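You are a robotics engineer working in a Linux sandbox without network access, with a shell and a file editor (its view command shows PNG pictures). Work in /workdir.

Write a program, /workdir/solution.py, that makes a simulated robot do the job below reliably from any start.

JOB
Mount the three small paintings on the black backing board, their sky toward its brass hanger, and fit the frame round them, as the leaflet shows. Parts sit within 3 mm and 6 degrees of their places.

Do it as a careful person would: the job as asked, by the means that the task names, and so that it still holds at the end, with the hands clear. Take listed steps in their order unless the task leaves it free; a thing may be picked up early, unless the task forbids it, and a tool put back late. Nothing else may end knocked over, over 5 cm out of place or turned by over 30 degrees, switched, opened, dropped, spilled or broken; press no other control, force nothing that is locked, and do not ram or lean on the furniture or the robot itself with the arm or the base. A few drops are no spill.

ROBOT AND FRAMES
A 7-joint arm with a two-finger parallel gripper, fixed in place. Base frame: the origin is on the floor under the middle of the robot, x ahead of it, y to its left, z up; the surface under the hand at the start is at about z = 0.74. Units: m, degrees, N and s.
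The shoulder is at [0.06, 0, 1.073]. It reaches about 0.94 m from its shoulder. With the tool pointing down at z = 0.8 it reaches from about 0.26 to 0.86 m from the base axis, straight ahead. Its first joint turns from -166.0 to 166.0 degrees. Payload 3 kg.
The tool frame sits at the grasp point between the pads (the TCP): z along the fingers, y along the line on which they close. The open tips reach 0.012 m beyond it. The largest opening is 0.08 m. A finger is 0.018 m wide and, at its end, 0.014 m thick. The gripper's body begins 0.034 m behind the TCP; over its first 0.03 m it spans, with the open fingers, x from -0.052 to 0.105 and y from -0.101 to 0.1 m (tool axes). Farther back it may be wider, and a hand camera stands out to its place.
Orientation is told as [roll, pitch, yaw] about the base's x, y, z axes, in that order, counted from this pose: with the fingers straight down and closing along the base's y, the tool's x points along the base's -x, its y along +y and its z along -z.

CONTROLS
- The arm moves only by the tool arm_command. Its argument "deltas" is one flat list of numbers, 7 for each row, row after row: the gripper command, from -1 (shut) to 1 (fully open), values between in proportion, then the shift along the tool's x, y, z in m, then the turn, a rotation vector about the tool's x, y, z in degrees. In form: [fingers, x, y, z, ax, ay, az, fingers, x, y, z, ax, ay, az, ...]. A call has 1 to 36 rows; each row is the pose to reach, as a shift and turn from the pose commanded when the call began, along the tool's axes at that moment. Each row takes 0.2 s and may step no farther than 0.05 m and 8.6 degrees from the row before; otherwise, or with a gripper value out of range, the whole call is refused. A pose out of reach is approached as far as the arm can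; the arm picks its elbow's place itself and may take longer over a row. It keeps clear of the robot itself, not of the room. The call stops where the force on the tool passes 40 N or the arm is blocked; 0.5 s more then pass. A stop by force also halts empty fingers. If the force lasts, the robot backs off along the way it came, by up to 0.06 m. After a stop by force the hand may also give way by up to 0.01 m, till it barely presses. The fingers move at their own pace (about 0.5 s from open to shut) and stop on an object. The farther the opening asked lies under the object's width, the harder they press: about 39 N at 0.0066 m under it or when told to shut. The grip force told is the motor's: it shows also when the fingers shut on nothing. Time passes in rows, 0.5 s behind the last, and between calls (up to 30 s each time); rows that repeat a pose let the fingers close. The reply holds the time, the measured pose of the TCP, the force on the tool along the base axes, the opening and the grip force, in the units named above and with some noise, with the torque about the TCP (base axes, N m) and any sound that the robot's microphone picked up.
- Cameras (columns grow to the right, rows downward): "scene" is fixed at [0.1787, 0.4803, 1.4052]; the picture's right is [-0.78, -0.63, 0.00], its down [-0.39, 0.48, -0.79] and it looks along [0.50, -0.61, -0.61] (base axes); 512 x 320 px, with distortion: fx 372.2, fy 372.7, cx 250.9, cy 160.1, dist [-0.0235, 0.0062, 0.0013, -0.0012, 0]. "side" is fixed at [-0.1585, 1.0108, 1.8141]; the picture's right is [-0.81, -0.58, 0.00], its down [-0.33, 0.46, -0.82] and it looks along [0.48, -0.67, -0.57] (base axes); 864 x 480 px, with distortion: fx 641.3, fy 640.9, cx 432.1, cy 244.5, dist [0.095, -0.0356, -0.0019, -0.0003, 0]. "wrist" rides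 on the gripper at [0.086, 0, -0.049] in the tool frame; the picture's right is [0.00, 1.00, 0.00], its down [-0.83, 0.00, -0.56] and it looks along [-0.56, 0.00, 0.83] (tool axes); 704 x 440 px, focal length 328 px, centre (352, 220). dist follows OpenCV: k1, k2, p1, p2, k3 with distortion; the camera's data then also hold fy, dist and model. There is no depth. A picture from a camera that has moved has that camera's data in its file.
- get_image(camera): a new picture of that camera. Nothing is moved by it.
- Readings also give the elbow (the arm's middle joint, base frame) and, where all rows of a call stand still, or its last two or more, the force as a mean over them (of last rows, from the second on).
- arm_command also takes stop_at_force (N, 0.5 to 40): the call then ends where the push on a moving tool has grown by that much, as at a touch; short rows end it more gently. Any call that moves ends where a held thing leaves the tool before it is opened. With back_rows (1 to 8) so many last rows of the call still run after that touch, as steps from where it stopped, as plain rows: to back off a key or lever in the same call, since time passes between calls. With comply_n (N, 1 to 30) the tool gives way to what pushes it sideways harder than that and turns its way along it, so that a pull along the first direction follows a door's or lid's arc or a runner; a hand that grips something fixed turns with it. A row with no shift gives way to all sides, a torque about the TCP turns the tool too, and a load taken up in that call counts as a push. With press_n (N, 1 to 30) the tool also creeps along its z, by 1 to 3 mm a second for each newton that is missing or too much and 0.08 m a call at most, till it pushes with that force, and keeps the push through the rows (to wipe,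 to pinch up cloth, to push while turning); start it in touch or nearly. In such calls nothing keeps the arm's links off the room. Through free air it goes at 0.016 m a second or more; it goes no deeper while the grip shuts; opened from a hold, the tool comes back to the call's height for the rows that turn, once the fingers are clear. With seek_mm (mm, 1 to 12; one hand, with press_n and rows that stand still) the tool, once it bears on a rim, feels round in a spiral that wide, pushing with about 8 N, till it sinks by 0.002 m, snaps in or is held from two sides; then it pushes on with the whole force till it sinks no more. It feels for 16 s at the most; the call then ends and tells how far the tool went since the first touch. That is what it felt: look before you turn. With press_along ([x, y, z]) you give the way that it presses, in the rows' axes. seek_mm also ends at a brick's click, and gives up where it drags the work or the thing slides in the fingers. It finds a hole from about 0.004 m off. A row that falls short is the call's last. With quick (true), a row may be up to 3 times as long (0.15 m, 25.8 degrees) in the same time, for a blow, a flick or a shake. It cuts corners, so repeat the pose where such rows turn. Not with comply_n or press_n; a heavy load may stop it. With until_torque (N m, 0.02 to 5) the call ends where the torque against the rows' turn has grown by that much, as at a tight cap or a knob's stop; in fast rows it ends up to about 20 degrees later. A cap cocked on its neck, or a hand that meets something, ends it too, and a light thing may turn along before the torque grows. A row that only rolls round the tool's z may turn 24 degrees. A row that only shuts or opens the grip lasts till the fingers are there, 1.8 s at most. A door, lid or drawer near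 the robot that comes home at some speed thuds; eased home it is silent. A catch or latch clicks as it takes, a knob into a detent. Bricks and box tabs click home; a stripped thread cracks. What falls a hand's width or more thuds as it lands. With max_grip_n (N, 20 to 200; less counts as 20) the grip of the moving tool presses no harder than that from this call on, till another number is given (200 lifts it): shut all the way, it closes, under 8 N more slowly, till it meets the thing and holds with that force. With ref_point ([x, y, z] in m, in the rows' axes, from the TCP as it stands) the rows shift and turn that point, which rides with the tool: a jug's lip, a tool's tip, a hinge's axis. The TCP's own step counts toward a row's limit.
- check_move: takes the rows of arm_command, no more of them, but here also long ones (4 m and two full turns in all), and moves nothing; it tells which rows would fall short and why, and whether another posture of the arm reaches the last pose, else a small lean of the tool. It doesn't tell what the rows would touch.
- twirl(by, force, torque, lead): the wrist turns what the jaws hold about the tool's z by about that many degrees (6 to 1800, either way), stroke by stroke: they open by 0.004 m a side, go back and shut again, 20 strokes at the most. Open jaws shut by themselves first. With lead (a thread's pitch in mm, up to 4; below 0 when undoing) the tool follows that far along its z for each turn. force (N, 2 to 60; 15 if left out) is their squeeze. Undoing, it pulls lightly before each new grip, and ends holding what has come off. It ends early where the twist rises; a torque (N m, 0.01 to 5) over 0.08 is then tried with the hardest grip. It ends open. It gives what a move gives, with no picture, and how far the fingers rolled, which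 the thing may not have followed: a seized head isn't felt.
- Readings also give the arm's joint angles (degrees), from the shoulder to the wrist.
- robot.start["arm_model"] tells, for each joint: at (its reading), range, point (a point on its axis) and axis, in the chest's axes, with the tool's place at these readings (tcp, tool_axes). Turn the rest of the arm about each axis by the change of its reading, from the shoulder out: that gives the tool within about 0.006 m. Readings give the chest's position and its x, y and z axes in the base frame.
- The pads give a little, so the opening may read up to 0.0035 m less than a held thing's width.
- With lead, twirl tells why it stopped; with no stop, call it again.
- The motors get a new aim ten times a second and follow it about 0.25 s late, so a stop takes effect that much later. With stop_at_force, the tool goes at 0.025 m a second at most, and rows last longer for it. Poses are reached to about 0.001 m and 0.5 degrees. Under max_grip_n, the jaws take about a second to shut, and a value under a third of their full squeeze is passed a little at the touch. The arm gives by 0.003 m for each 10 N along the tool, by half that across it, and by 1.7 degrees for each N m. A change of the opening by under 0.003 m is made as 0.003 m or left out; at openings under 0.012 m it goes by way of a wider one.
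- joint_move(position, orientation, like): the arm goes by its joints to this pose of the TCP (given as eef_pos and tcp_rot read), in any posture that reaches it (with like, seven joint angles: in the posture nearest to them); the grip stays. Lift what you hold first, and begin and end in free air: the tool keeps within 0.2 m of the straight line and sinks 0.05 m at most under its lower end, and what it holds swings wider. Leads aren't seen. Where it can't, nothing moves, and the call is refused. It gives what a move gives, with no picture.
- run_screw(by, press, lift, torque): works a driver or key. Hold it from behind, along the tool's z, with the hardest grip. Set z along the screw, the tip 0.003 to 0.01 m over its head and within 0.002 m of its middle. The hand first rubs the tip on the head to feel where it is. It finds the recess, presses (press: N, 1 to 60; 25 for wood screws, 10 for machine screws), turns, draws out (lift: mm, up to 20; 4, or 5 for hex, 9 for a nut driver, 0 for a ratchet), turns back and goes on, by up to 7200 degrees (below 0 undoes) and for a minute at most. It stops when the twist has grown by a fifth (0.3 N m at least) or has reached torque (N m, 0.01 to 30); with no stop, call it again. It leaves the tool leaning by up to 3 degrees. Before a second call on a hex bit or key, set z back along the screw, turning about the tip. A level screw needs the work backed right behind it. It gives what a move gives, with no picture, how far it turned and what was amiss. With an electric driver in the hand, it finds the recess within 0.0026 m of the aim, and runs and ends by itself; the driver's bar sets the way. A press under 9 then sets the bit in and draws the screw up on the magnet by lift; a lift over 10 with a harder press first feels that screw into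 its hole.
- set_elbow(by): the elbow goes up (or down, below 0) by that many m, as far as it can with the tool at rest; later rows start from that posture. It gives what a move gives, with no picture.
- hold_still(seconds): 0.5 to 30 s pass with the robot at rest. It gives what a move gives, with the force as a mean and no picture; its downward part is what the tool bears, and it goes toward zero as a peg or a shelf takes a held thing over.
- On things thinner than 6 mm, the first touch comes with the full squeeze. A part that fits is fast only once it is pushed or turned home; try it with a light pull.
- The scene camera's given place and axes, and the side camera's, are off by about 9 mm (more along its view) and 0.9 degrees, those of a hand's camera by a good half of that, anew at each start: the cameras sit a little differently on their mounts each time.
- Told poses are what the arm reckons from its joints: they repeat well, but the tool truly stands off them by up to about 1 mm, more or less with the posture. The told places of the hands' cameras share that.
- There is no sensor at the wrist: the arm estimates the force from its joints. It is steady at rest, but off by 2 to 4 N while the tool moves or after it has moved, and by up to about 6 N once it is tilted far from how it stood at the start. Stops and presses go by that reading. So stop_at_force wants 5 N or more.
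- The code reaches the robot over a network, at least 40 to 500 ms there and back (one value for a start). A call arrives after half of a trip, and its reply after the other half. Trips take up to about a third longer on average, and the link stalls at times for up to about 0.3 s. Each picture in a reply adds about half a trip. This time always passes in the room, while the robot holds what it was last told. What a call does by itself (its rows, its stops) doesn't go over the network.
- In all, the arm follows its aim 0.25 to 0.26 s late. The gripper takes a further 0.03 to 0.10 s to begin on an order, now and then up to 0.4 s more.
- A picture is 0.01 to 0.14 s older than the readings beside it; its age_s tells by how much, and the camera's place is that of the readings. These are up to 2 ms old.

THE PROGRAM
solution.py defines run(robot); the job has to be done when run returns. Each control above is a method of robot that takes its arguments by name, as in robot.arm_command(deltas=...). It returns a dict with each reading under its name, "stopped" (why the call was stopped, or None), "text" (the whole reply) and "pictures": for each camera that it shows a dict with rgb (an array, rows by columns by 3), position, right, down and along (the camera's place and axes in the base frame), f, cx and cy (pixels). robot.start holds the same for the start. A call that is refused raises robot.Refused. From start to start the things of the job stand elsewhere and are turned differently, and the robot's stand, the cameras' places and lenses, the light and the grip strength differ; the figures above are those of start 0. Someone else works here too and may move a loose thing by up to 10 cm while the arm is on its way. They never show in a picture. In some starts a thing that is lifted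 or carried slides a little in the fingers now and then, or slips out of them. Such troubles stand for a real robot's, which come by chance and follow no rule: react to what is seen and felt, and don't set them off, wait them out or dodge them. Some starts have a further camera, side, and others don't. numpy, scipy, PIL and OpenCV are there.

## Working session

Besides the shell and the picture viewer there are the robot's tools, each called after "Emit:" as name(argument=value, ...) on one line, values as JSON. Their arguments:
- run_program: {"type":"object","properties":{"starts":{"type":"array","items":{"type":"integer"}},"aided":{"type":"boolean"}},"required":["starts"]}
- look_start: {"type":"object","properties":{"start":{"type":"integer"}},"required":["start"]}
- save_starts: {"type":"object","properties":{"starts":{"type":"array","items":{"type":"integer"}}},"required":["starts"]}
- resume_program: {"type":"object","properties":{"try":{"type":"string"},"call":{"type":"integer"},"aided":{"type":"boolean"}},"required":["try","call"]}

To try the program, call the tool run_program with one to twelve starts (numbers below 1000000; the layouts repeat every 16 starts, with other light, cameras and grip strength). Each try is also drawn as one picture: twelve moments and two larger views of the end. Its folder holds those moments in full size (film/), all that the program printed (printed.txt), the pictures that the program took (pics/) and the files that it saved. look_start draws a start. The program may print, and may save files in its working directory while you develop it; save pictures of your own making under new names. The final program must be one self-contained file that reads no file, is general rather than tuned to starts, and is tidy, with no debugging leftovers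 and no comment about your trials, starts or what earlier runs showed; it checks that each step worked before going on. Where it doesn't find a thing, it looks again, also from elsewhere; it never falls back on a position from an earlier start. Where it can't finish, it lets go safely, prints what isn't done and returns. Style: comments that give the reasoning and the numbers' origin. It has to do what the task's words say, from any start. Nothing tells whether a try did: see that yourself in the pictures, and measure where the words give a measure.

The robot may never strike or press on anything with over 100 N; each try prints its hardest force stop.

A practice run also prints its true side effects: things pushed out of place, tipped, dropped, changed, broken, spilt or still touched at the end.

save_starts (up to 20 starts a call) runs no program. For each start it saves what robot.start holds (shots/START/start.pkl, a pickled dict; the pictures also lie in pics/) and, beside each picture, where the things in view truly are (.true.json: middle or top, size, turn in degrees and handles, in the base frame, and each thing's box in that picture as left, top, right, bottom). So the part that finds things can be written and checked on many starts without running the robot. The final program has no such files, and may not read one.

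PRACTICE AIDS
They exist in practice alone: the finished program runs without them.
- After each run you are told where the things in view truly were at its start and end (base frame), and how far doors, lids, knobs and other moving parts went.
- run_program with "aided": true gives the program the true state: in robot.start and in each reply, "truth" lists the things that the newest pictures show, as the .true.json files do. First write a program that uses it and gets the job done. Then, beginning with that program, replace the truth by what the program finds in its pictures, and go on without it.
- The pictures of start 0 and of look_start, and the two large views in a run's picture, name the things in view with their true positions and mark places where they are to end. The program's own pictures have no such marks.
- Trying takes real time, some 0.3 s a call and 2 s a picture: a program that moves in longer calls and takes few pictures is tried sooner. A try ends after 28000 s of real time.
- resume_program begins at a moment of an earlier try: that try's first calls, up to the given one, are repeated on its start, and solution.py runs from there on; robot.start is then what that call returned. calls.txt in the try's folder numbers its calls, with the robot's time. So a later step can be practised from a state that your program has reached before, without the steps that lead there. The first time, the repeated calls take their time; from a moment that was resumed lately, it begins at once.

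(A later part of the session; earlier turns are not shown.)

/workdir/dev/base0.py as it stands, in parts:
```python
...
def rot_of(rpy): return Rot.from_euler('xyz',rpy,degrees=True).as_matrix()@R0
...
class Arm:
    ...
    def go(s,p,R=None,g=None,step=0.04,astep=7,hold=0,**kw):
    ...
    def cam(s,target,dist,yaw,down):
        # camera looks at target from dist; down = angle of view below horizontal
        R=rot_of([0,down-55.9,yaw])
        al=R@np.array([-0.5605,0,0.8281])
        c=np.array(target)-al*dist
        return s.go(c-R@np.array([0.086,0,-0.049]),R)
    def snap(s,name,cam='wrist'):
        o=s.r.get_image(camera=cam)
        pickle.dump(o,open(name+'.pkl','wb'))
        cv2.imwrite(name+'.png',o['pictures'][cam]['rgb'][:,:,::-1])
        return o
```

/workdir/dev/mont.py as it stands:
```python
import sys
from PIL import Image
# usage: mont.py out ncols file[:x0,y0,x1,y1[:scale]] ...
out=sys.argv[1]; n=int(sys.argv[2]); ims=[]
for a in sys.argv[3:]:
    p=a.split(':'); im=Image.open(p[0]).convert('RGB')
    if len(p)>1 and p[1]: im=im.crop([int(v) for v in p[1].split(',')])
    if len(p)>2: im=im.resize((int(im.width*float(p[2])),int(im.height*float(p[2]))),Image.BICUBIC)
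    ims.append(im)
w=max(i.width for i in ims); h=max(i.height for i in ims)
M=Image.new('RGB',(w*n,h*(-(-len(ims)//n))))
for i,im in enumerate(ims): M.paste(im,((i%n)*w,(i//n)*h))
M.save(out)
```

View /tmp/a.png

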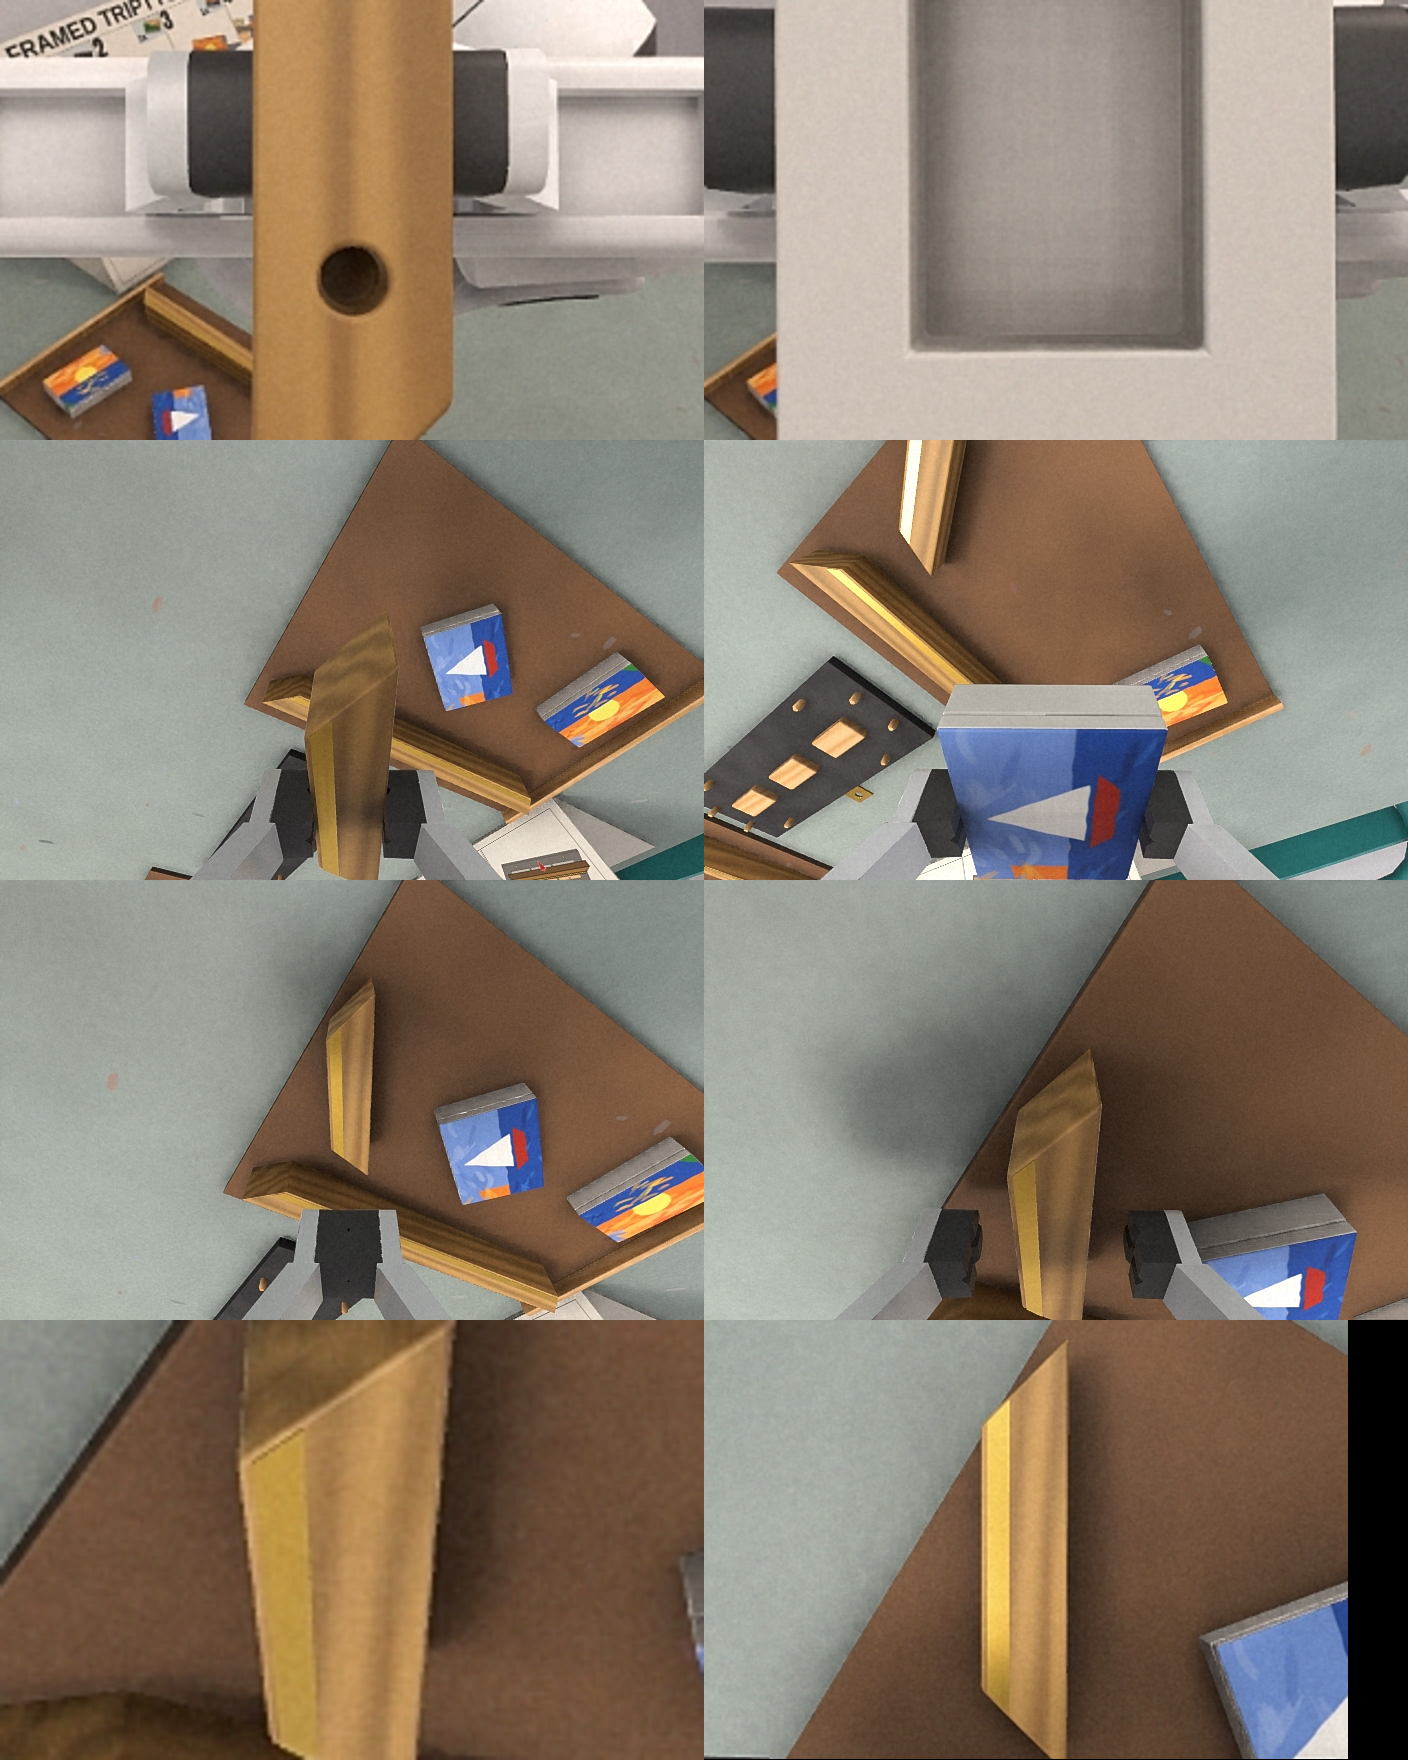

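```bash
cd /workdir
cd runs/003_start0; python3 ../../dev/mont.py /tmp/a.png 2 b8.png:220,90,520,290:2.4 b9.png:200,80,520,360:2.0 b0.png b4.png
```

```text
(no output)
```

View /tmp/a.png

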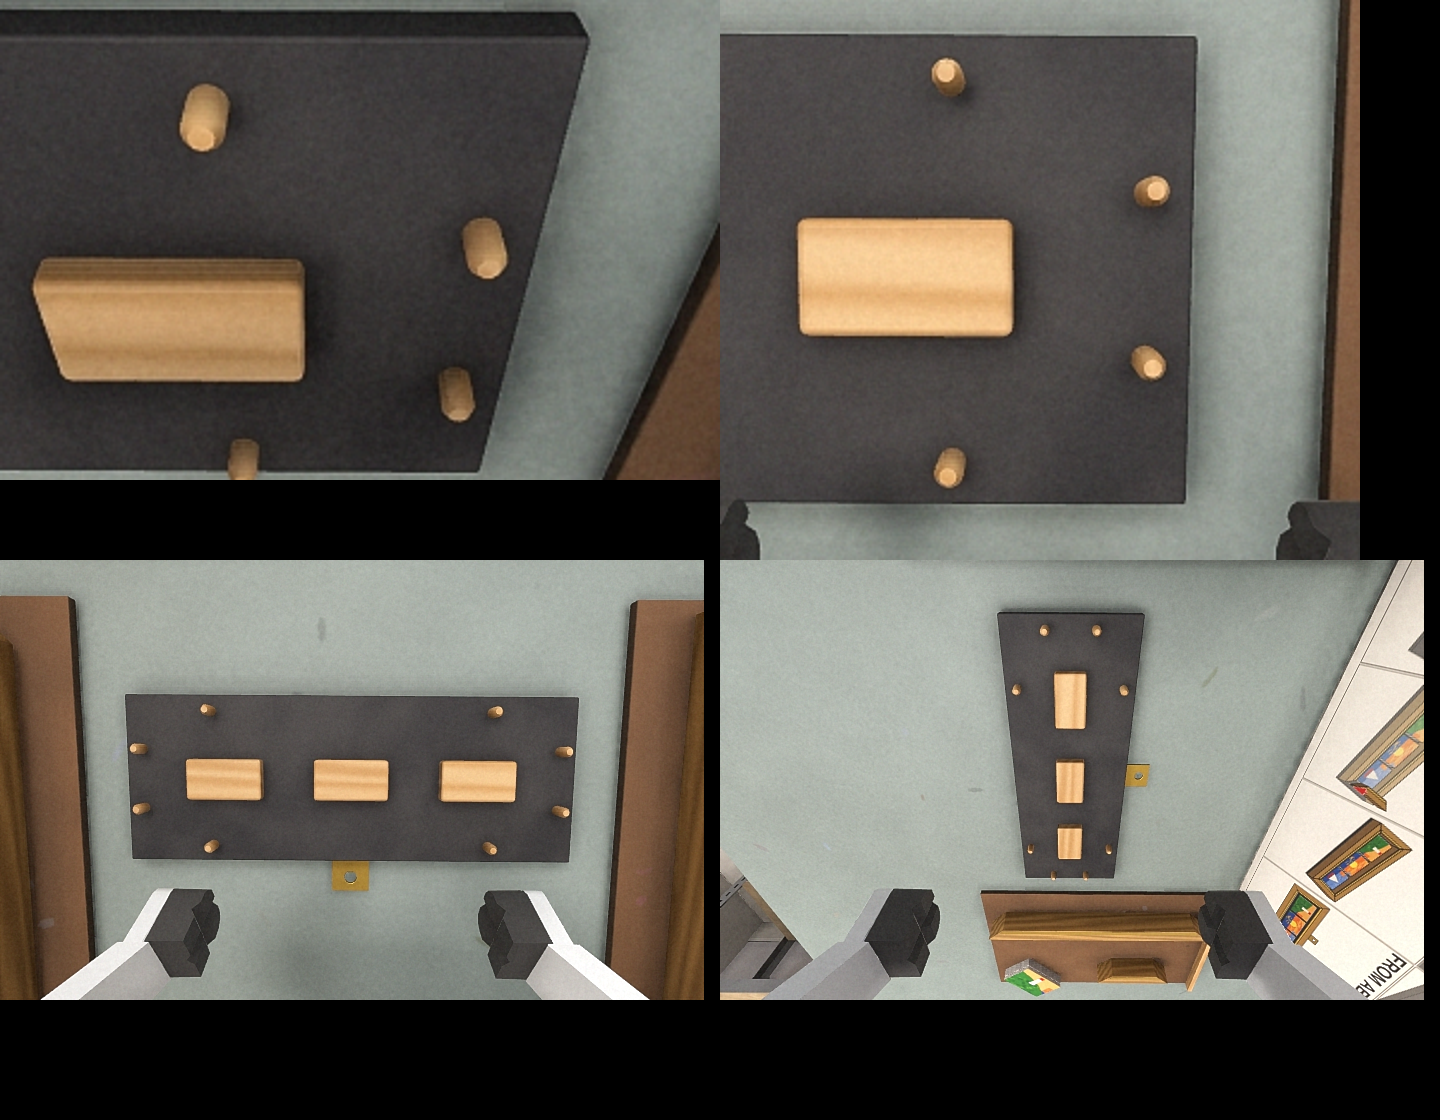

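```bash
cd /workdir; cat > dev/meas.py <<'EOF'
import numpy as np, cv2, pickle
from scipy.spatial.transform import Rotation as Rot
from scipy.optimize import least_squares
from scipy.ndimage import map_coordinates
def load(f):
    p=pickle.load(open(f,'rb'))['pictures']['wrist']
    R=np.c_[p['right'],p['down'],p['along']]; u,_,v=np.linalg.svd(R)
    return dict(img=cv2.GaussianBlur(p['rgb'].astype(np.float32),(0,0),0.7),rgb=p['rgb'],R=u@v,t=np.array(p['position']),f=p['f'],c=np.array([p['cx'],p['cy']])-0.5)
def campose(v,C): return v['R']@Rot.from_rotvec(C[3:6]*1e-3).as_matrix(), v['t']+v['R']@C[:3]*1e-3
def proj(v,C,P):
    R,t=campose(v,C); q=(P-t)@R; x=q[...,:2]/q[...,2:]
    return x*(1+C[7]*1e-3*(x**2).sum(-1,keepdims=True))*(v['f']+C[6])+v['c']
def prism(poly,z0,z1,bottom=True,vert=True):
    E=[];n=len(poly); poly=np.array(poly,float)
    N=[np.r_[(poly[(i+1)%n]-poly[i])[::-1]*[1,-1],0] for i in range(n)]
    N=[a/np.linalg.norm(a) for a in N]
    for i in range(n):
        a,b=poly[i],poly[(i+1)%n]
        E.append((np.r_[a,z1],np.r_[b,z1],N[i],np.array([0,0,1.])))
        if bottom: E.append((np.r_[a,z0],np.r_[b,z0],N[i],np.array([0,0,-1.])))
        if vert: E.append((np.r_[a,z0],np.r_[a,z1],N[i],N[i-1]))
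    return E
def rect(cx,cy,a,b): return [(cx-a/2,cy-b/2),(cx+a/2,cy-b/2),(cx+a/2,cy+b/2),(cx-a/2,cy+b/2)]
def fit(views,model,x0,free,names,sil_only=True,rads=(8,5,3,2,2)):
    x=np.array(x0,float); free=np.array(free)
    for rad in rads:
        E=model(x); M=[]
        for v in views:
            R,t=campose(v,x); m=[]
            for k,(a,b,n1,n2) in enumerate(E):
                d=t-(a+b)/2; d/=np.linalg.norm(d); c1,c2=n1@d,n2@d
                if max(c1,c2)<0.05: continue
                if min(c1,c2)>0 and (sil_only or min(c1,c2)<0.25): continue
                pa,pb=proj(v,x,a),proj(v,x,b); L=np.linalg.norm(pb-pa)
                if L<10 or L>2000: continue
                s=np.linspace(.15,.85,max(2,int(L/8))); uv=proj(v,x,a+s[:,None]*(b-a)); tn=(pb-pa)/L; nn=np.array([-tn[1],tn[0]])
                o=np.arange(-rad-1,rad+1.01,.25)
                G=uv[:,None,None]+o[None,:,None,None]*nn+np.arange(-2,3)[None,None,:,None]*tn
                pr=np.stack([map_coordinates(v['img'][...,c],[G[...,1],G[...,0]],order=1) for c in range(3)],-1).mean(2)
                g=np.linalg.norm(pr[:,6:]-pr[:,:-6],axis=-1); j=g.argmax(1)
                for i in range(len(s)):
                    u=uv[i]
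                    if not(8<u[0]<696 and 8<u[1]<(432 if 232<u[0]<470 else 322)): continue
                    if 0<j[i]<g.shape[1]-1 and g[i,j[i]]>8:
                        y=g[i,j[i]-1:j[i]+2]; off=o[j[i]+3]+.25*.5*(y[0]-y[2])/(y[0]-2*y[1]+y[2]-1e-9)
                        m.append((k,s[i],*(u+off*nn),*nn))
            M.append(np.array(m))
        def res(z,split=False):
            y=x.copy(); y[free]=z; E=model(y); A=np.array([e[0] for e in E]); B=np.array([e[1] for e in E]); r=[]
            for v,m in zip(views,M):
                k=m[:,0].astype(int); r.append(((proj(v,y,A[k]+m[:,1:2]*(B[k]-A[k]))-m[:,2:4])*m[:,4:6]).sum(1))
            return r if split else np.concatenate(r)
        S=least_squares(res,x[free],loss='cauchy',f_scale=rad*.15); x[free]=S.x
    print('med',[round(float(np.median(abs(r))),2) for r in res(S.x,True)])
    sd=np.sqrt(np.diag(np.linalg.pinv(S.jac.T@S.jac)))*.2
    print(' '.join(f'{names[i]}={x[i]:.2f}({s:.2f})' for i,s in zip(free,sd)))
    return x
def place(E,x,y,z,yaw):
    R=Rot.from_euler('z',yaw,degrees=True).as_matrix(); t=np.array([x,y,z])
    return [((R@a+t)*1e-3,(R@b+t)*1e-3,R@n,R@m) for a,b,n,m in E]
def board(x):
    X,Y,Z,yaw,L,W,T,bl,bw,bh,pitch=x[8:]
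    E=prism(rect(0,0,L,W),0,T,vert=False)
    for i in(-1,0,1): E+=prism(rect(i*pitch,0,bl,bw),T,T+bh,vert=False)
    return place(E,X,Y,Z,yaw)
if __name__=='__main__':
    V=[load(f'runs/003_start0/b{i}.pkl') for i in range(10)]
    names='tx ty tz rx ry rz df k1 X Y Z yaw L W T bl bw bh pitch'.split()
    x=[0]*8+[600,-130,740,-90,274,104,8,44,25,8,76]
    x=fit(V,board,x,[0,1,2,3,4,5,8,9,10,11],names)
    x=fit(V,board,x,[0,1,2,3,4,5]+list(range(8,19)),names,rads=(3,2,2))
    fit(V,board,x,list(range(19)),names,rads=(2,2))
    np.save('/tmp/x0.npy',x)
    # peg tops by triangulation: ortho view at several heights
    for z in (0.758,):
        ims=[]
        for v in (V[0],V[9],V[8]):
            gx,gy=np.meshgrid(np.arange(-140,-40,.2),np.arange(55,-55,-.2))
            R=Rot.from_euler('z',x[11],degrees=True).as_matrix()
            P=(np.stack([gx,gy,gx*0+18],-1)@R.T+x[8:11])*1e-3
            uv=proj(v,x,P).astype(np.float32); im=cv2.remap(v['rgb'],uv[...,0],uv[...,1],cv2.INTER_CUBIC)
            for a,b in [(-127,18),(-127,-18),(-85,41),(-85,-41)]:
                cv2.circle(im,(int((a+140)*5),int((55-b)*5)),15,(0,255,0),1)
            ims.append(im)
        cv2.imwrite('/tmp/a.png',np.hstack(ims)[...,::-1])
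    def mould(x):
        X,Y,Z,yaw,L,Li,W,H,g0,g1=x[8:]
        E=prism([(-L/2,-W/2),(L/2,-W/2),(Li/2,W/2),(-Li/2,W/2)],0,H)
        up=np.array([0,0,1.])
        E+=[(np.array([-30,g0,H]),np.array([30,g0,H]),up,up)]
        return place(E,X,Y,Z,yaw)
    V=[load(f'runs/003_start0/s{i}.pkl') for i in range(7)]
    fit(V,mould,list(x[:8])+[517,168,746,121,101,61,20,26,3,9],range(8,17),names[:8]+'X Y Z yaw L Li W H g0 g1'.split(),False,(4,3,2,2))
    def paint(x):
        X,Y,Z,yaw,L,W,H=x[8:]
        return place(prism(rect(0,0,L,W),0,H),X,Y,Z,yaw)
    V=[load(f) for f in ['runs/003_start0/p0.pkl','runs/003_start0/shut.pkl','runs/002_start0/boat90.pkl','runs/002_start0/s2a.pkl','runs/003_start0/s3.pkl']]
    fit(V,paint,list(x[:8])+[612,172,746,142,70,50,16],range(8,15),names[:8]+'X Y Z yaw L W H'.split(),False,(4,3,2,2))
EOF
time python3 dev/meas.py
```

```text
med [0.21, 0.69, 0.09, 0.66, 0.69, 0.53, 0.87, 0.64, 0.28, 0.18]
tx=0.16(0.04) ty=1.51(0.07) tz=-1.03(0.03) rx=6.59(0.28) ry=1.02(0.21) rz=7.09(0.30) X=598.81(0.01) Y=-130.68(0.01) Z=740.23(0.03) yaw=-90.89(0.02)
med [0.16, 0.22, 0.15, 0.13, 0.08, 0.14, 0.25, 0.17, 0.1, 0.12]
tx=0.63(0.04) ty=0.59(0.04) tz=-0.30(0.05) rx=6.12(0.15) ry=0.24(0.15) rz=-7.98(0.17) X=598.71(0.01) Y=-130.66(0.01) Z=740.18(0.04) yaw=-90.00(0.01) L=274.09(0.06) W=101.81(0.03) T=8.31(0.06) bl=44.05(0.04) bw=23.88(0.03) bh=6.62(0.04) pitch=76.19(0.03)
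med [0.18, 0.19, 0.16, 0.14, 0.12, 0.12, 0.25, 0.12, 0.09, 0.12]
tx=0.79(0.05) ty=0.65(0.04) tz=-0.11(0.07) rx=6.35(0.16) ry=-0.39(0.19) rz=-7.80(0.17) df=-0.68(0.15) k1=-0.33(0.39) X=598.71(0.01) Y=-130.67(0.01) Z=740.21(0.04) yaw=-90.02(0.01) L=274.31(0.07) W=101.90(0.04) T=8.32(0.06) bl=44.10(0.04) bw=23.94(0.03) bh=6.59(0.04) pitch=76.26(0.03)
med [0.26, 0.25, 0.32, 0.31, 0.4, 0.53, 0.22]
X=516.87(0.02) Y=167.25(0.02) Z=746.41(0.05) yaw=121.32(0.02) L=100.01(0.08) Li=61.03(0.12) W=19.78(0.03) H=25.31(0.05) g0=3.40(0.02)
med [0.2, 0.25, 0.42, 0.12, 0.08]
X=611.67(0.02) Y=171.32(0.02) Z=746.53(0.05) yaw=142.14(0.04) L=69.48(0.04) W=49.45(0.04) H=15.41(0.06)
real	0m3.282s
user	0m5.181s
sys	0m0.224s
```

View /tmp/a.png

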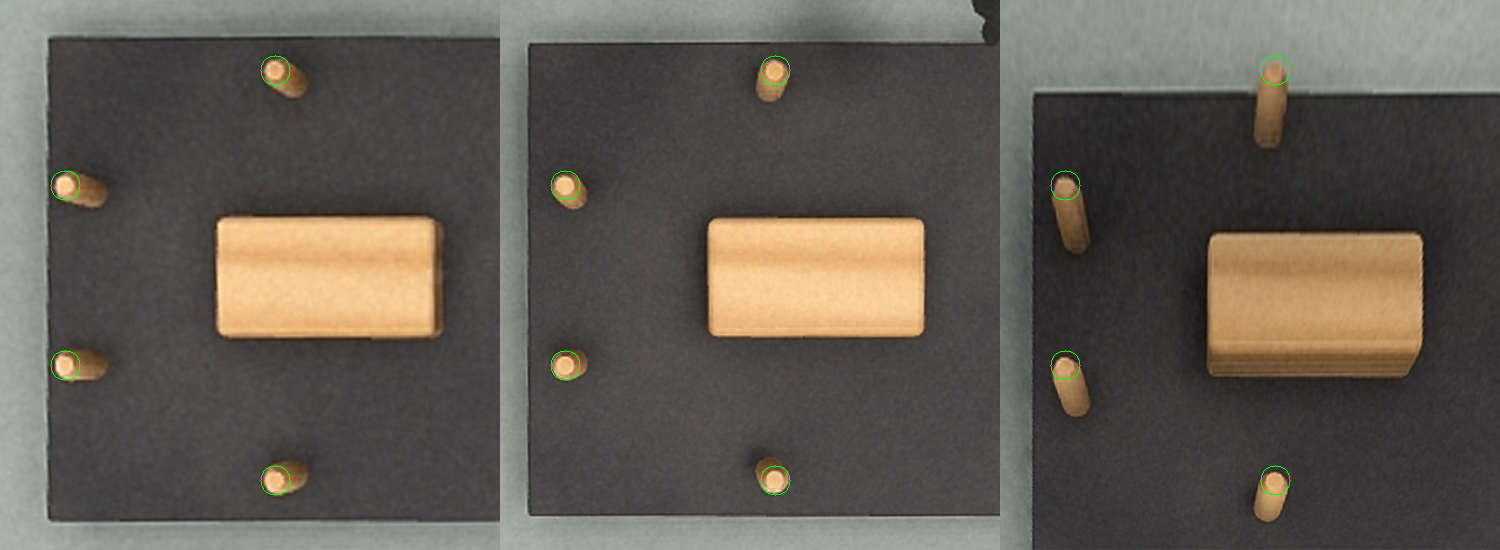

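```bash
cd /workdir
cat dev/base0.py > solution.py; cat >> solution.py <<'EOF'
def run(robot):
    a=Arm(robot); off=np.array([-0.0003,-0.00067,0])
    def pp(name,src,syaw,dst,dyaw,h,depth,op,shift=0,err=(0,0)):
        print('=====',name)
        Rs,Rd=rot_of([0,0,syaw]),rot_of([0,0,dyaw])
        s=np.r_[src,0.746+h-depth+0.012]+off+Rs[:,0]*shift; d=np.r_[dst,0.748+h-depth+0.012]+off+Rd[:,0]*shift+np.r_[err,0]
        up=np.array([0,0,1.])
        a.go(s+0.07*up,Rs,g=op); a.snap(name+'_pre'); a.go(s,step=0.015); a.go(s,g=-1,hold=2); a.go(s+0.06*up,step=0.015)
        a.go(d+0.06*up,Rd); a.snap(name+'_held'); a.go(d+0.013*up,step=0.015); a.snap(name+'_low')
        for z in (10,8,6,4,2,0,-2,-4,-6):
            o=a.go(d+z*1e-3*up,step=0.001)
            x=[l for l in o['text'].split('\n') if l.split(':')[0] not in ('time_s','eef_pos','tcp_rot','contact_force','finger_gap','grasp_force','joint angles','elbow','chest position','chest axes',"joints allow a turn about the tool's z of")]
            print('      ',z,x)
        a.go(d); a.go(d,g=(a.last['finger_gap']+0.008)/0.04-1,hold=2); a.go(d+0.08*up,step=0.015); o=a.snap(name+'_after'); print([t for t in o['truth'] if abs(t['centre'][0]-dst[0])<.02 and abs(t['centre'][1]-dst[1])<.02])
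    pp('light',[0.544,-0.489],-50,[0.599,-0.054],-90,0.016,0.012,1,-0.008)
    pp('sun',[0.725,0.195],-96,[0.599,-0.13],-90,0.016,0.012,1,0,(0.0015,0))
    pp('boat',[0.612,0.172],-38,[0.599,-0.206],90,0.016,0.012,1,-0.008)
    pp('long1',[0.635,-0.345],0,[0.64,-0.13],90,0.026,0.009,0)
    pp('long2',[0.635,0.085],0,[0.558,-0.13],-90,0.026,0.009,0,0,(0.001,0))
    pp('short1',[0.69,-0.455],0,[0.599,-0.257],0,0.026,0.009,0)
    pp('short2',[0.517,0.168],-59,[0.599,-0.003],0,0.026,0.009,0,0,(0.001,0))
    a.cam([0.6,-0.13,0.76],0.2,0,88); o=a.snap('end'); print(o['truth'])
EOF
```

```text
(no output)
```

Emit:
run_program(starts=[0], aided=true)

```text
start 0: the program ran to its end; ended at 258 s after 156 calls; force stops 5, the hardest at 40 N; side effects: none; picture: runs/004_start0/film.png
truly, at the start (base frame, m): backing board middle [0.61, -0.13, 0.749], turned -90.0 degrees; lighthouse painting middle [0.544, -0.489, 0.754], turned -50.0 degrees; sunset painting middle [0.725, 0.195, 0.754], turned -96.0 degrees; sailing boat painting middle [0.612, 0.172, 0.754], turned 142.0 degrees; long frame moulding middle [0.635, 0.085, 0.759], turned 0.0 degrees; long frame moulding middle [0.635, -0.345, 0.759], turned 0.0 degrees; short frame moulding middle [0.69, -0.455, 0.759], turned 0.0 degrees; short frame moulding middle [0.517, 0.168, 0.759], turned 121.0 degrees; moulding parts board middle [0.64, -0.41, 0.749], turned -90.0 degrees
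truly, at the end (base frame, m): backing board middle [0.61, -0.131, 0.749], turned -91.0 degrees; lighthouse painting middle [0.6, -0.056, 0.757], turned -91.0 degrees; sunset painting middle [0.599, -0.13, 0.757], turned -91.0 degrees; sailing boat painting middle [0.598, -0.206, 0.757], turned -91.0 degrees; long frame moulding middle [0.558, -0.131, 0.762], turned -90.0 degrees; long frame moulding middle [0.64, -0.131, 0.762], turned 90.0 degrees; short frame moulding middle [0.597, -0.258, 0.762], turned 0.0 degrees; short frame moulding middle [0.599, -0.004, 0.762], turned 180.0 degrees; triptych leaflet middle [0.902, -0.126, 0.873], turned -91.0 degrees; painting parts board middle [0.64, 0.15, 0.749], turned -90.0 degrees; moulding parts board middle [0.64, -0.41, 0.749], turned -90.0 degrees
3.2
go [ 0.5997 -0.0037  0.857 ] err [-0.3 -0.4 -6.6] rot [0.5, -1.1, 0.4] F [1.9, -0.6, -0.2] gap 0.027 0.0 None [] 255.3
time_s: 255.3
eef_pos: [0.5994, -0.0041, 0.8504]
tcp_rot: [0.5, -1.1, 0.4]
contact_force: [1.9, -0.6, -0.2]
moment: [0.03, 0.13, -0.06]
finger_gap: 0.027
grasp_force: 0.0
joint angles: [25.9, 21.2, -25.2, 129.9, 18.4, 30.9, -14.0]
elbow: [0.2409, 0.049, 1.34]
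joints allow a turn about the tool's z of: [160.0, -250.0]
chest position: [0.0001, 0.0001, 1.0732]
chest axes: [[1.0, 0.0, 0.0], [0.0, 1.0, 0.0], [0.0, 0.0, 1.0]]
stops so far: 5, the hardest at 40 N
[{'name': 'short frame moulding', 'centre': [0.599, -0.004, 0.762], 'size': [0.101, 0.02, 0.026], 'yaw': 180.0, 'tilt': 0, 'foot_top_z': [0.749, 0.775]}]
go [ 0.6399 -0.13    0.8727] err [-0.6  0.3 -0.2] rot [-0.1, 32.1, 0.1] F [-1.6, 1.8, 0.6] gap 0.027 0.1 None [] 257.6
[{'name': 'backing board', 'centre': [0.61, -0.131, 0.749], 'size': [0.274, 0.124, 0.018], 'yaw': -91.0, 'tilt': 0, 'foot_top_z': [0.74, 0.758]}, {'name': 'lighthouse painting', 'centre': [0.6, -0.056, 0.757], 'size': [0.07, 0.05, 0.016], 'yaw': -91.0, 'tilt': 0, 'foot_top_z': [0.749, 0.765]}, {'name': 'sunset painting', 'centre': [0.599, -0.13, 0.757], 'size': [0.07, 0.05, 0.016], 'yaw': -91.0, 'tilt': 0, 'foot_top_z': [0.749, 0.765]}, {'name': 'sailing boat painting', 'centre': [0.598, -0.206, 0.757], 'size': [0.07, 0.05, 0.016], 'yaw': -91.0, 'tilt': 0, 'foot_top_z': [0.749, 0.765]}, {'name': 'long frame moulding', 'centre': [0.558, -0.131, 0.762], 'size': [0.273, 0.02, 0.026], 'yaw': -90.0, 'tilt': 0, 'foot_top_z': [0.749, 0.775]}, {'name': 'long frame moulding', 'centre': [0.64, -0.131, 0.762], 'size': [0.273, 0.02, 0.026], 'yaw': 90.0, 'tilt': 0, 'foot_top_z': [0.749, 0.775]}, {'name': 'short frame moulding', 'centre': [0.597, -0.258, 0.762], 'size': [0.101, 0.02, 0.026], 'yaw': 0.0, 'tilt': 0, 'foot_top_z': [0.749, 0.775]}, {'name': 'short frame moulding', 'centre': [0.599, -0.004, 0.762], 'size': [0.101, 0.02, 0.026], 'yaw': 180.0, 'tilt': 0, 'foot_top_z': [0.749, 0.775]}, {'name': 'triptych leaflet', 'centre': [0.902, -0.126, 0.873], 'size': [0.42, 0.193, 0.265], 'yaw': -91.0, 'tilt': 0, 'foot_top_z':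 [0.74, 1.005]}, {'name': 'painting parts board', 'centre': [0.64, 0.15, 0.749], 'size': [0.22, 0.3, 0.018], 'yaw': -90.0, 'tilt': 0, 'foot_top_z': [0.74, 0.758]}, {'name': 'moulding parts board', 'centre': [0.64, -0.41, 0.749], 'size': [0.22, 0.3, 0.018], 'yaw': -90.0, 'tilt': 0, 'foot_top_z': [0.74, 0.758]}]
```

```bash
cd /workdir/runs/004_start0; grep -E "^(=====|go|      )" printed.txt | grep -vE "^ +-?[0-9]+ \[('stops so far[^]]*)?\]$" | sed -E 's/^go \[ ?[^ ]+ +[^ ]+ +/[/; s/ None \[\].*//; s/ +/ /g; s/rot \[[^]]*\]//' | cut -c1-200 | awk '/=====/{n=0} {n++; if(n==1|| n==4|| (n>7)) print}' | sed -n 1,100p
```

```text
===== light
[0.762 ] err [-0.1 -0. 0.1]  F [0.2, -0.7, 1.2] gap 0.0493 39.3
[0.774 ] err [ 0.1 -0.1 -0.2]  F [0.2, 0.0, 3.2] gap 0.0493 39.3
 10 ['moment: [-0.03, -0.01, 0.05]']
[0.772 ] err [0.1 0.2 0.3]  F [-1.0, 0.9, 1.8] gap 0.0493 38.9
 8 ['moment: [-0.09, -0.23, 0.12]']
[0.77 ] err [ 0.2 -0.1 0. ]  F [-0.2, -0.2, 2.3] gap 0.0493 39.0
 6 ['moment: [-0.02, -0.05, 0.0]']
[0.768 ] err [ 0.1 0.1 -0.2]  F [-1.1, 0.1, 1.9] gap 0.0493 38.6
 4 ['moment: [0.04, 0.02, 0.06]']
[0.766 ] err [ 0.2 0.2 -0.4]  F [-0.1, 0.7, 2.3] gap 0.0493 39.2
 2 ['moment: [-0.07, -0.05, 0.15]']
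[0.764 ] err [0.3 0.2 1. ]  F [-0.6, 0.3, 4.8] gap 0.0493 38.8
 0 ['moment: [0.1, 0.02, 0.1]']
[0.762 ] err [0.6 0.1 3. ]  F [-3.3, 0.5, 14.5] gap 0.0493 39.7
 -2 ['moment: [-0.16, 0.24, -0.07]']
[0.76 ] err [ 0.8 -0.2 5. ]  F [-2.1, 2.2, 14.1] gap 0.0493 39.0
 -4 ['moment: [-0.25, -0.26, 0.04]']
[0.758 ] err [ 1.1 -0.5 6.7]  F [-4.3, 0.2, 29.1] gap 0.0493 39.4
 -6 ['moment: [0.02, 0.07, 0.14]']
[0.764 ] err [ 1.1 -0.5 0.6]  F [-0.2, -1.0, 27.8] gap 0.0493 38.7
[0.764 ] err [ 0.9 -0.4 0.4]  F [-2.1, 0.7, -0.4] gap 0.0574 0.1
[0.844 ] err [ -1.3 1. -11.8]  F [0.1, -0.9, -2.3] gap 0.0574 0.0
===== sun
[0.762 ] err [ 0.6 -0.8 -0.4]  F [-0.2, 0.2, 1.0] gap 0.0493 38.9
[0.774 ] err [-0.6 -0.7 0.6]  F [-0.7, 0.2, 0.8] gap 0.0493 39.4
 10 ['moment: [0.01, 0.0, 0.06]']
[0.772 ] err [-0.5 -0.2 0.2]  F [-0.4, 0.7, 2.1] gap 0.0493 38.8
 8 ['moment: [-0.11, 0.01, 0.0]']
[0.77 ] err [-0.5 -0.3 -0.1]  F [-0.4, -0.6, 1.1] gap 0.0493 38.9
 6 ['moment: [0.14, 0.07, 0.05]']
[0.768 ] err [-0.5 -0.4 -0.2]  F [0.3, -1.3, 2.1] gap 0.0493 39.0
 4 ['moment: [0.13, 0.0, 0.06]']
[0.766 ] err [-0.4 -0.3 0.4]  F [1.3, -1.3, 2.3] gap 0.0493 38.9
 2 ['moment: [0.14, 0.18, -0.05]']
[0.764 ] err [-0.3 -0.4 0.9]  F [0.1, -0.3, 3.7] gap 0.0493 38.3
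 0 ['moment: [-0.06, -0.1, 0.02]']
[0.762 ] err [ 0.1 -0.4 2.8]  F [-2.2, 1.4, 8.4] gap 0.0493 39.2
 -2 ['moment: [-0.18, -0.21, -0.01]']
[0.76 ] err [ 0.2 -0.5 4.6]  F [-2.9, -0.1, 14.0] gap 0.0493 39.0
 -4 ['moment: [-0.02, 0.14, -0.07]']
[0.758 ] err [ 0.2 -0.5 6.6]  F [-3.0, -0.3, 17.7] gap 0.0493 39.2
 -6 ['moment: [0.25, 0.28, -0.07]']
[0.764 ] err [ 0.3 -0.8 0.7]  F [-4.3, 1.3, 19.6] gap 0.0493 39.0
[0.764 ] err [ 0.2 -0.9 0.7]  F [-1.2, 0.6, 1.4] gap 0.0574 0.0
[0.844 ] err [-1. 0.2 -6.7]  F [0.5, -0.3, -0.5] gap 0.0574 0.0
===== boat
[0.762 ] err [-0.6 0.2 0.3]  F [0.0, 0.3, 1.0] gap 0.0493 38.1
[0.774 ] err [ 0.6 -0.4 -0.5]  F [-0.2, 0.0, 1.8] gap 0.0493 39.1
 10 ['moment: [-0.01, 0.0, 0.09]']
[0.772 ] err [ 0.6 -0.3 0.5]  F [-0.4, 1.1, 2.3] gap 0.0493 39.2
 8 ['moment: [-0.11, -0.04, 0.04]']
[0.77 ] err [ 0.6 -0.2 0. ]  F [-0.5, 0.8, 1.7] gap 0.0493 38.8
 6 ['moment: [-0.02, -0.06, 0.12]']
[0.768 ] err [ 0.9 -0.2 -0.1]  F [-1.4, 0.3, 3.5] gap 0.0493 39.2
 4 ['moment: [0.06, -0.18, 0.08]']
[0.766 ] err [ 1. -0.4 0.2]  F [-0.1, -0.7, 2.0] gap 0.0493 38.8
 2 ['moment: [0.18, -0.07, 0.04]']
[0.764 ] err [ 1.1 -0.2 1.5]  F [-0.9, 0.8, 7.4] gap 0.0493 39.2
 0 ['moment: [0.05, -0.02, 0.11]']
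[0.762 ] err [ 1.3 -0.2 3.4]  F [1.0, -1.1, 7.5] gap 0.0493 38.7
 -2 ['moment: [0.09, -0.19, -0.02]']
[0.76 ] err [ 1.5 -0.2 5.4]  F [1.6, 0.7, 10.8] gap 0.0493 38.7
 -4 ['moment: [-0.18, 0.31, 0.2]']
[0.758 ] err [ 1.6 -0.4 7.2]  F [-6.3, 1.3, 28.0] gap 0.0493 38.8
 -6 ['moment: [0.06, -0.03, 0.03]']
[0.764 ] err [ 1.6 -0.4 1.1]  F [0.9, -1.2, 25.6] gap 0.0493 39.1
[0.764 ] err [ 2.1 -1.1 1.2]  F [0.5, -1.5, 0.9] gap 0.0574 0.1
[0.844 ] err [ -2.4 0.2 -12.3]  F [-1.0, -0.2, -0.9] gap 0.0574 0.1
===== long1
[0.775 ] err [ 0.5 0.7 -0.6]  F [-0.2, 1.1, 0.3] gap 0.0194 38.8
[0.787 ] err [ 0.3 0.8 -0.4]  F [0.3, 0.0, 1.8] gap 0.0194 39.2
 10 ['moment: [0.08, 0.03, 0.03]']
[0.785 ] err [0.5 0.5 0.7]  F [-0.6, -0.1, 1.7] gap 0.0194 38.9
 8 ['moment: [0.0, -0.06, 0.08]']
[0.783 ] err [ 0.5 0.4 -0.2]  F [-0.2, 0.3, 0.9] gap 0.0194 39.3
 6 ['moment: [0.03, 0.02, -0.02]']
[0.781 ] err [0.7 0.6 0. ]  F [-1.0, -0.7, 0.5] gap 0.0194 38.7
 4 ['moment: [0.07, -0.05, -0.07]']
[0.779 ] err [0.4 0.6 0.4]  F [-2.5, -0.3, 1.0] gap 0.0194 38.9
 2 ['moment: [0.02, -0.16, -0.05]']
[0.777 ] err [0.9 0.6 0.5]  F [0.1, -0.1, 3.0] gap 0.0194 38.8
 0 ['moment: [-0.07, -0.05, 0.14]']
[0.775 ] err [0.9 0.6 2.4]  F [-1.2, 0.2, 6.7] gap 0.0194 38.8
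 -2 ['moment: [0.19, 0.03, 0.22]']
[0.773 ] err [1. 0.5 4.4]  F [-3.1, 1.1, 11.2] gap 0.0194 39.0
 -4 ['moment: [-0.12, 0.13, 0.02]']
[0.771 ] err [0.9 0.5 6.4]  F [-0.7, 0.7, 14.7] gap 0.0194 39.3
 -6 ['moment: [-0.1, 0.13, 0.09]']
[0.777 ] err [1. 0.5 0.4]  F [-0.8, 0.7, 14.8] gap 0.0194 39.1
[0.777 ] err [0.9 0.5 0.4]  F [-0.6, -0.5, 1.8] gap 0.0273 0.1
[0.857 ] err [-1. -0. -7.]  F [-0.2, -0.1, -0.5] gap 0.0273 0.0
===== long2
[0.775 ] err [-0.4 0.5 1.3]  F [-0.7, -1.3, 1.0] gap 0.0194 39.1
[0.787 ] err [ 0.3 -0.3 0.8]  F [-0.6, -0.2, 1.2] gap 0.0194 39.1
 10 ['moment: [0.06, -0.09, 0.0]']
[0.785 ] err [ 0.3 -0. 1. ]  F [-1.1, -0.5, 1.4] gap 0.0194 39.4
 8 ['moment: [0.1, -0.04, 0.04]']
[0.783 ] err [ 0.4 -0. 0.6]  F [-0.8, -0.5, 0.8] gap 0.0194 38.6
 6 ['moment: [0.05, -0.09, 0.15]']
```

```bash
cd /workdir/runs/004_start0; python3 ../../dev/mont.py /tmp/a.png 2 sun_held.png long1_pre.png long1_held.png long2_low.png short2_held.png end.png
```

```text
(no output)
```

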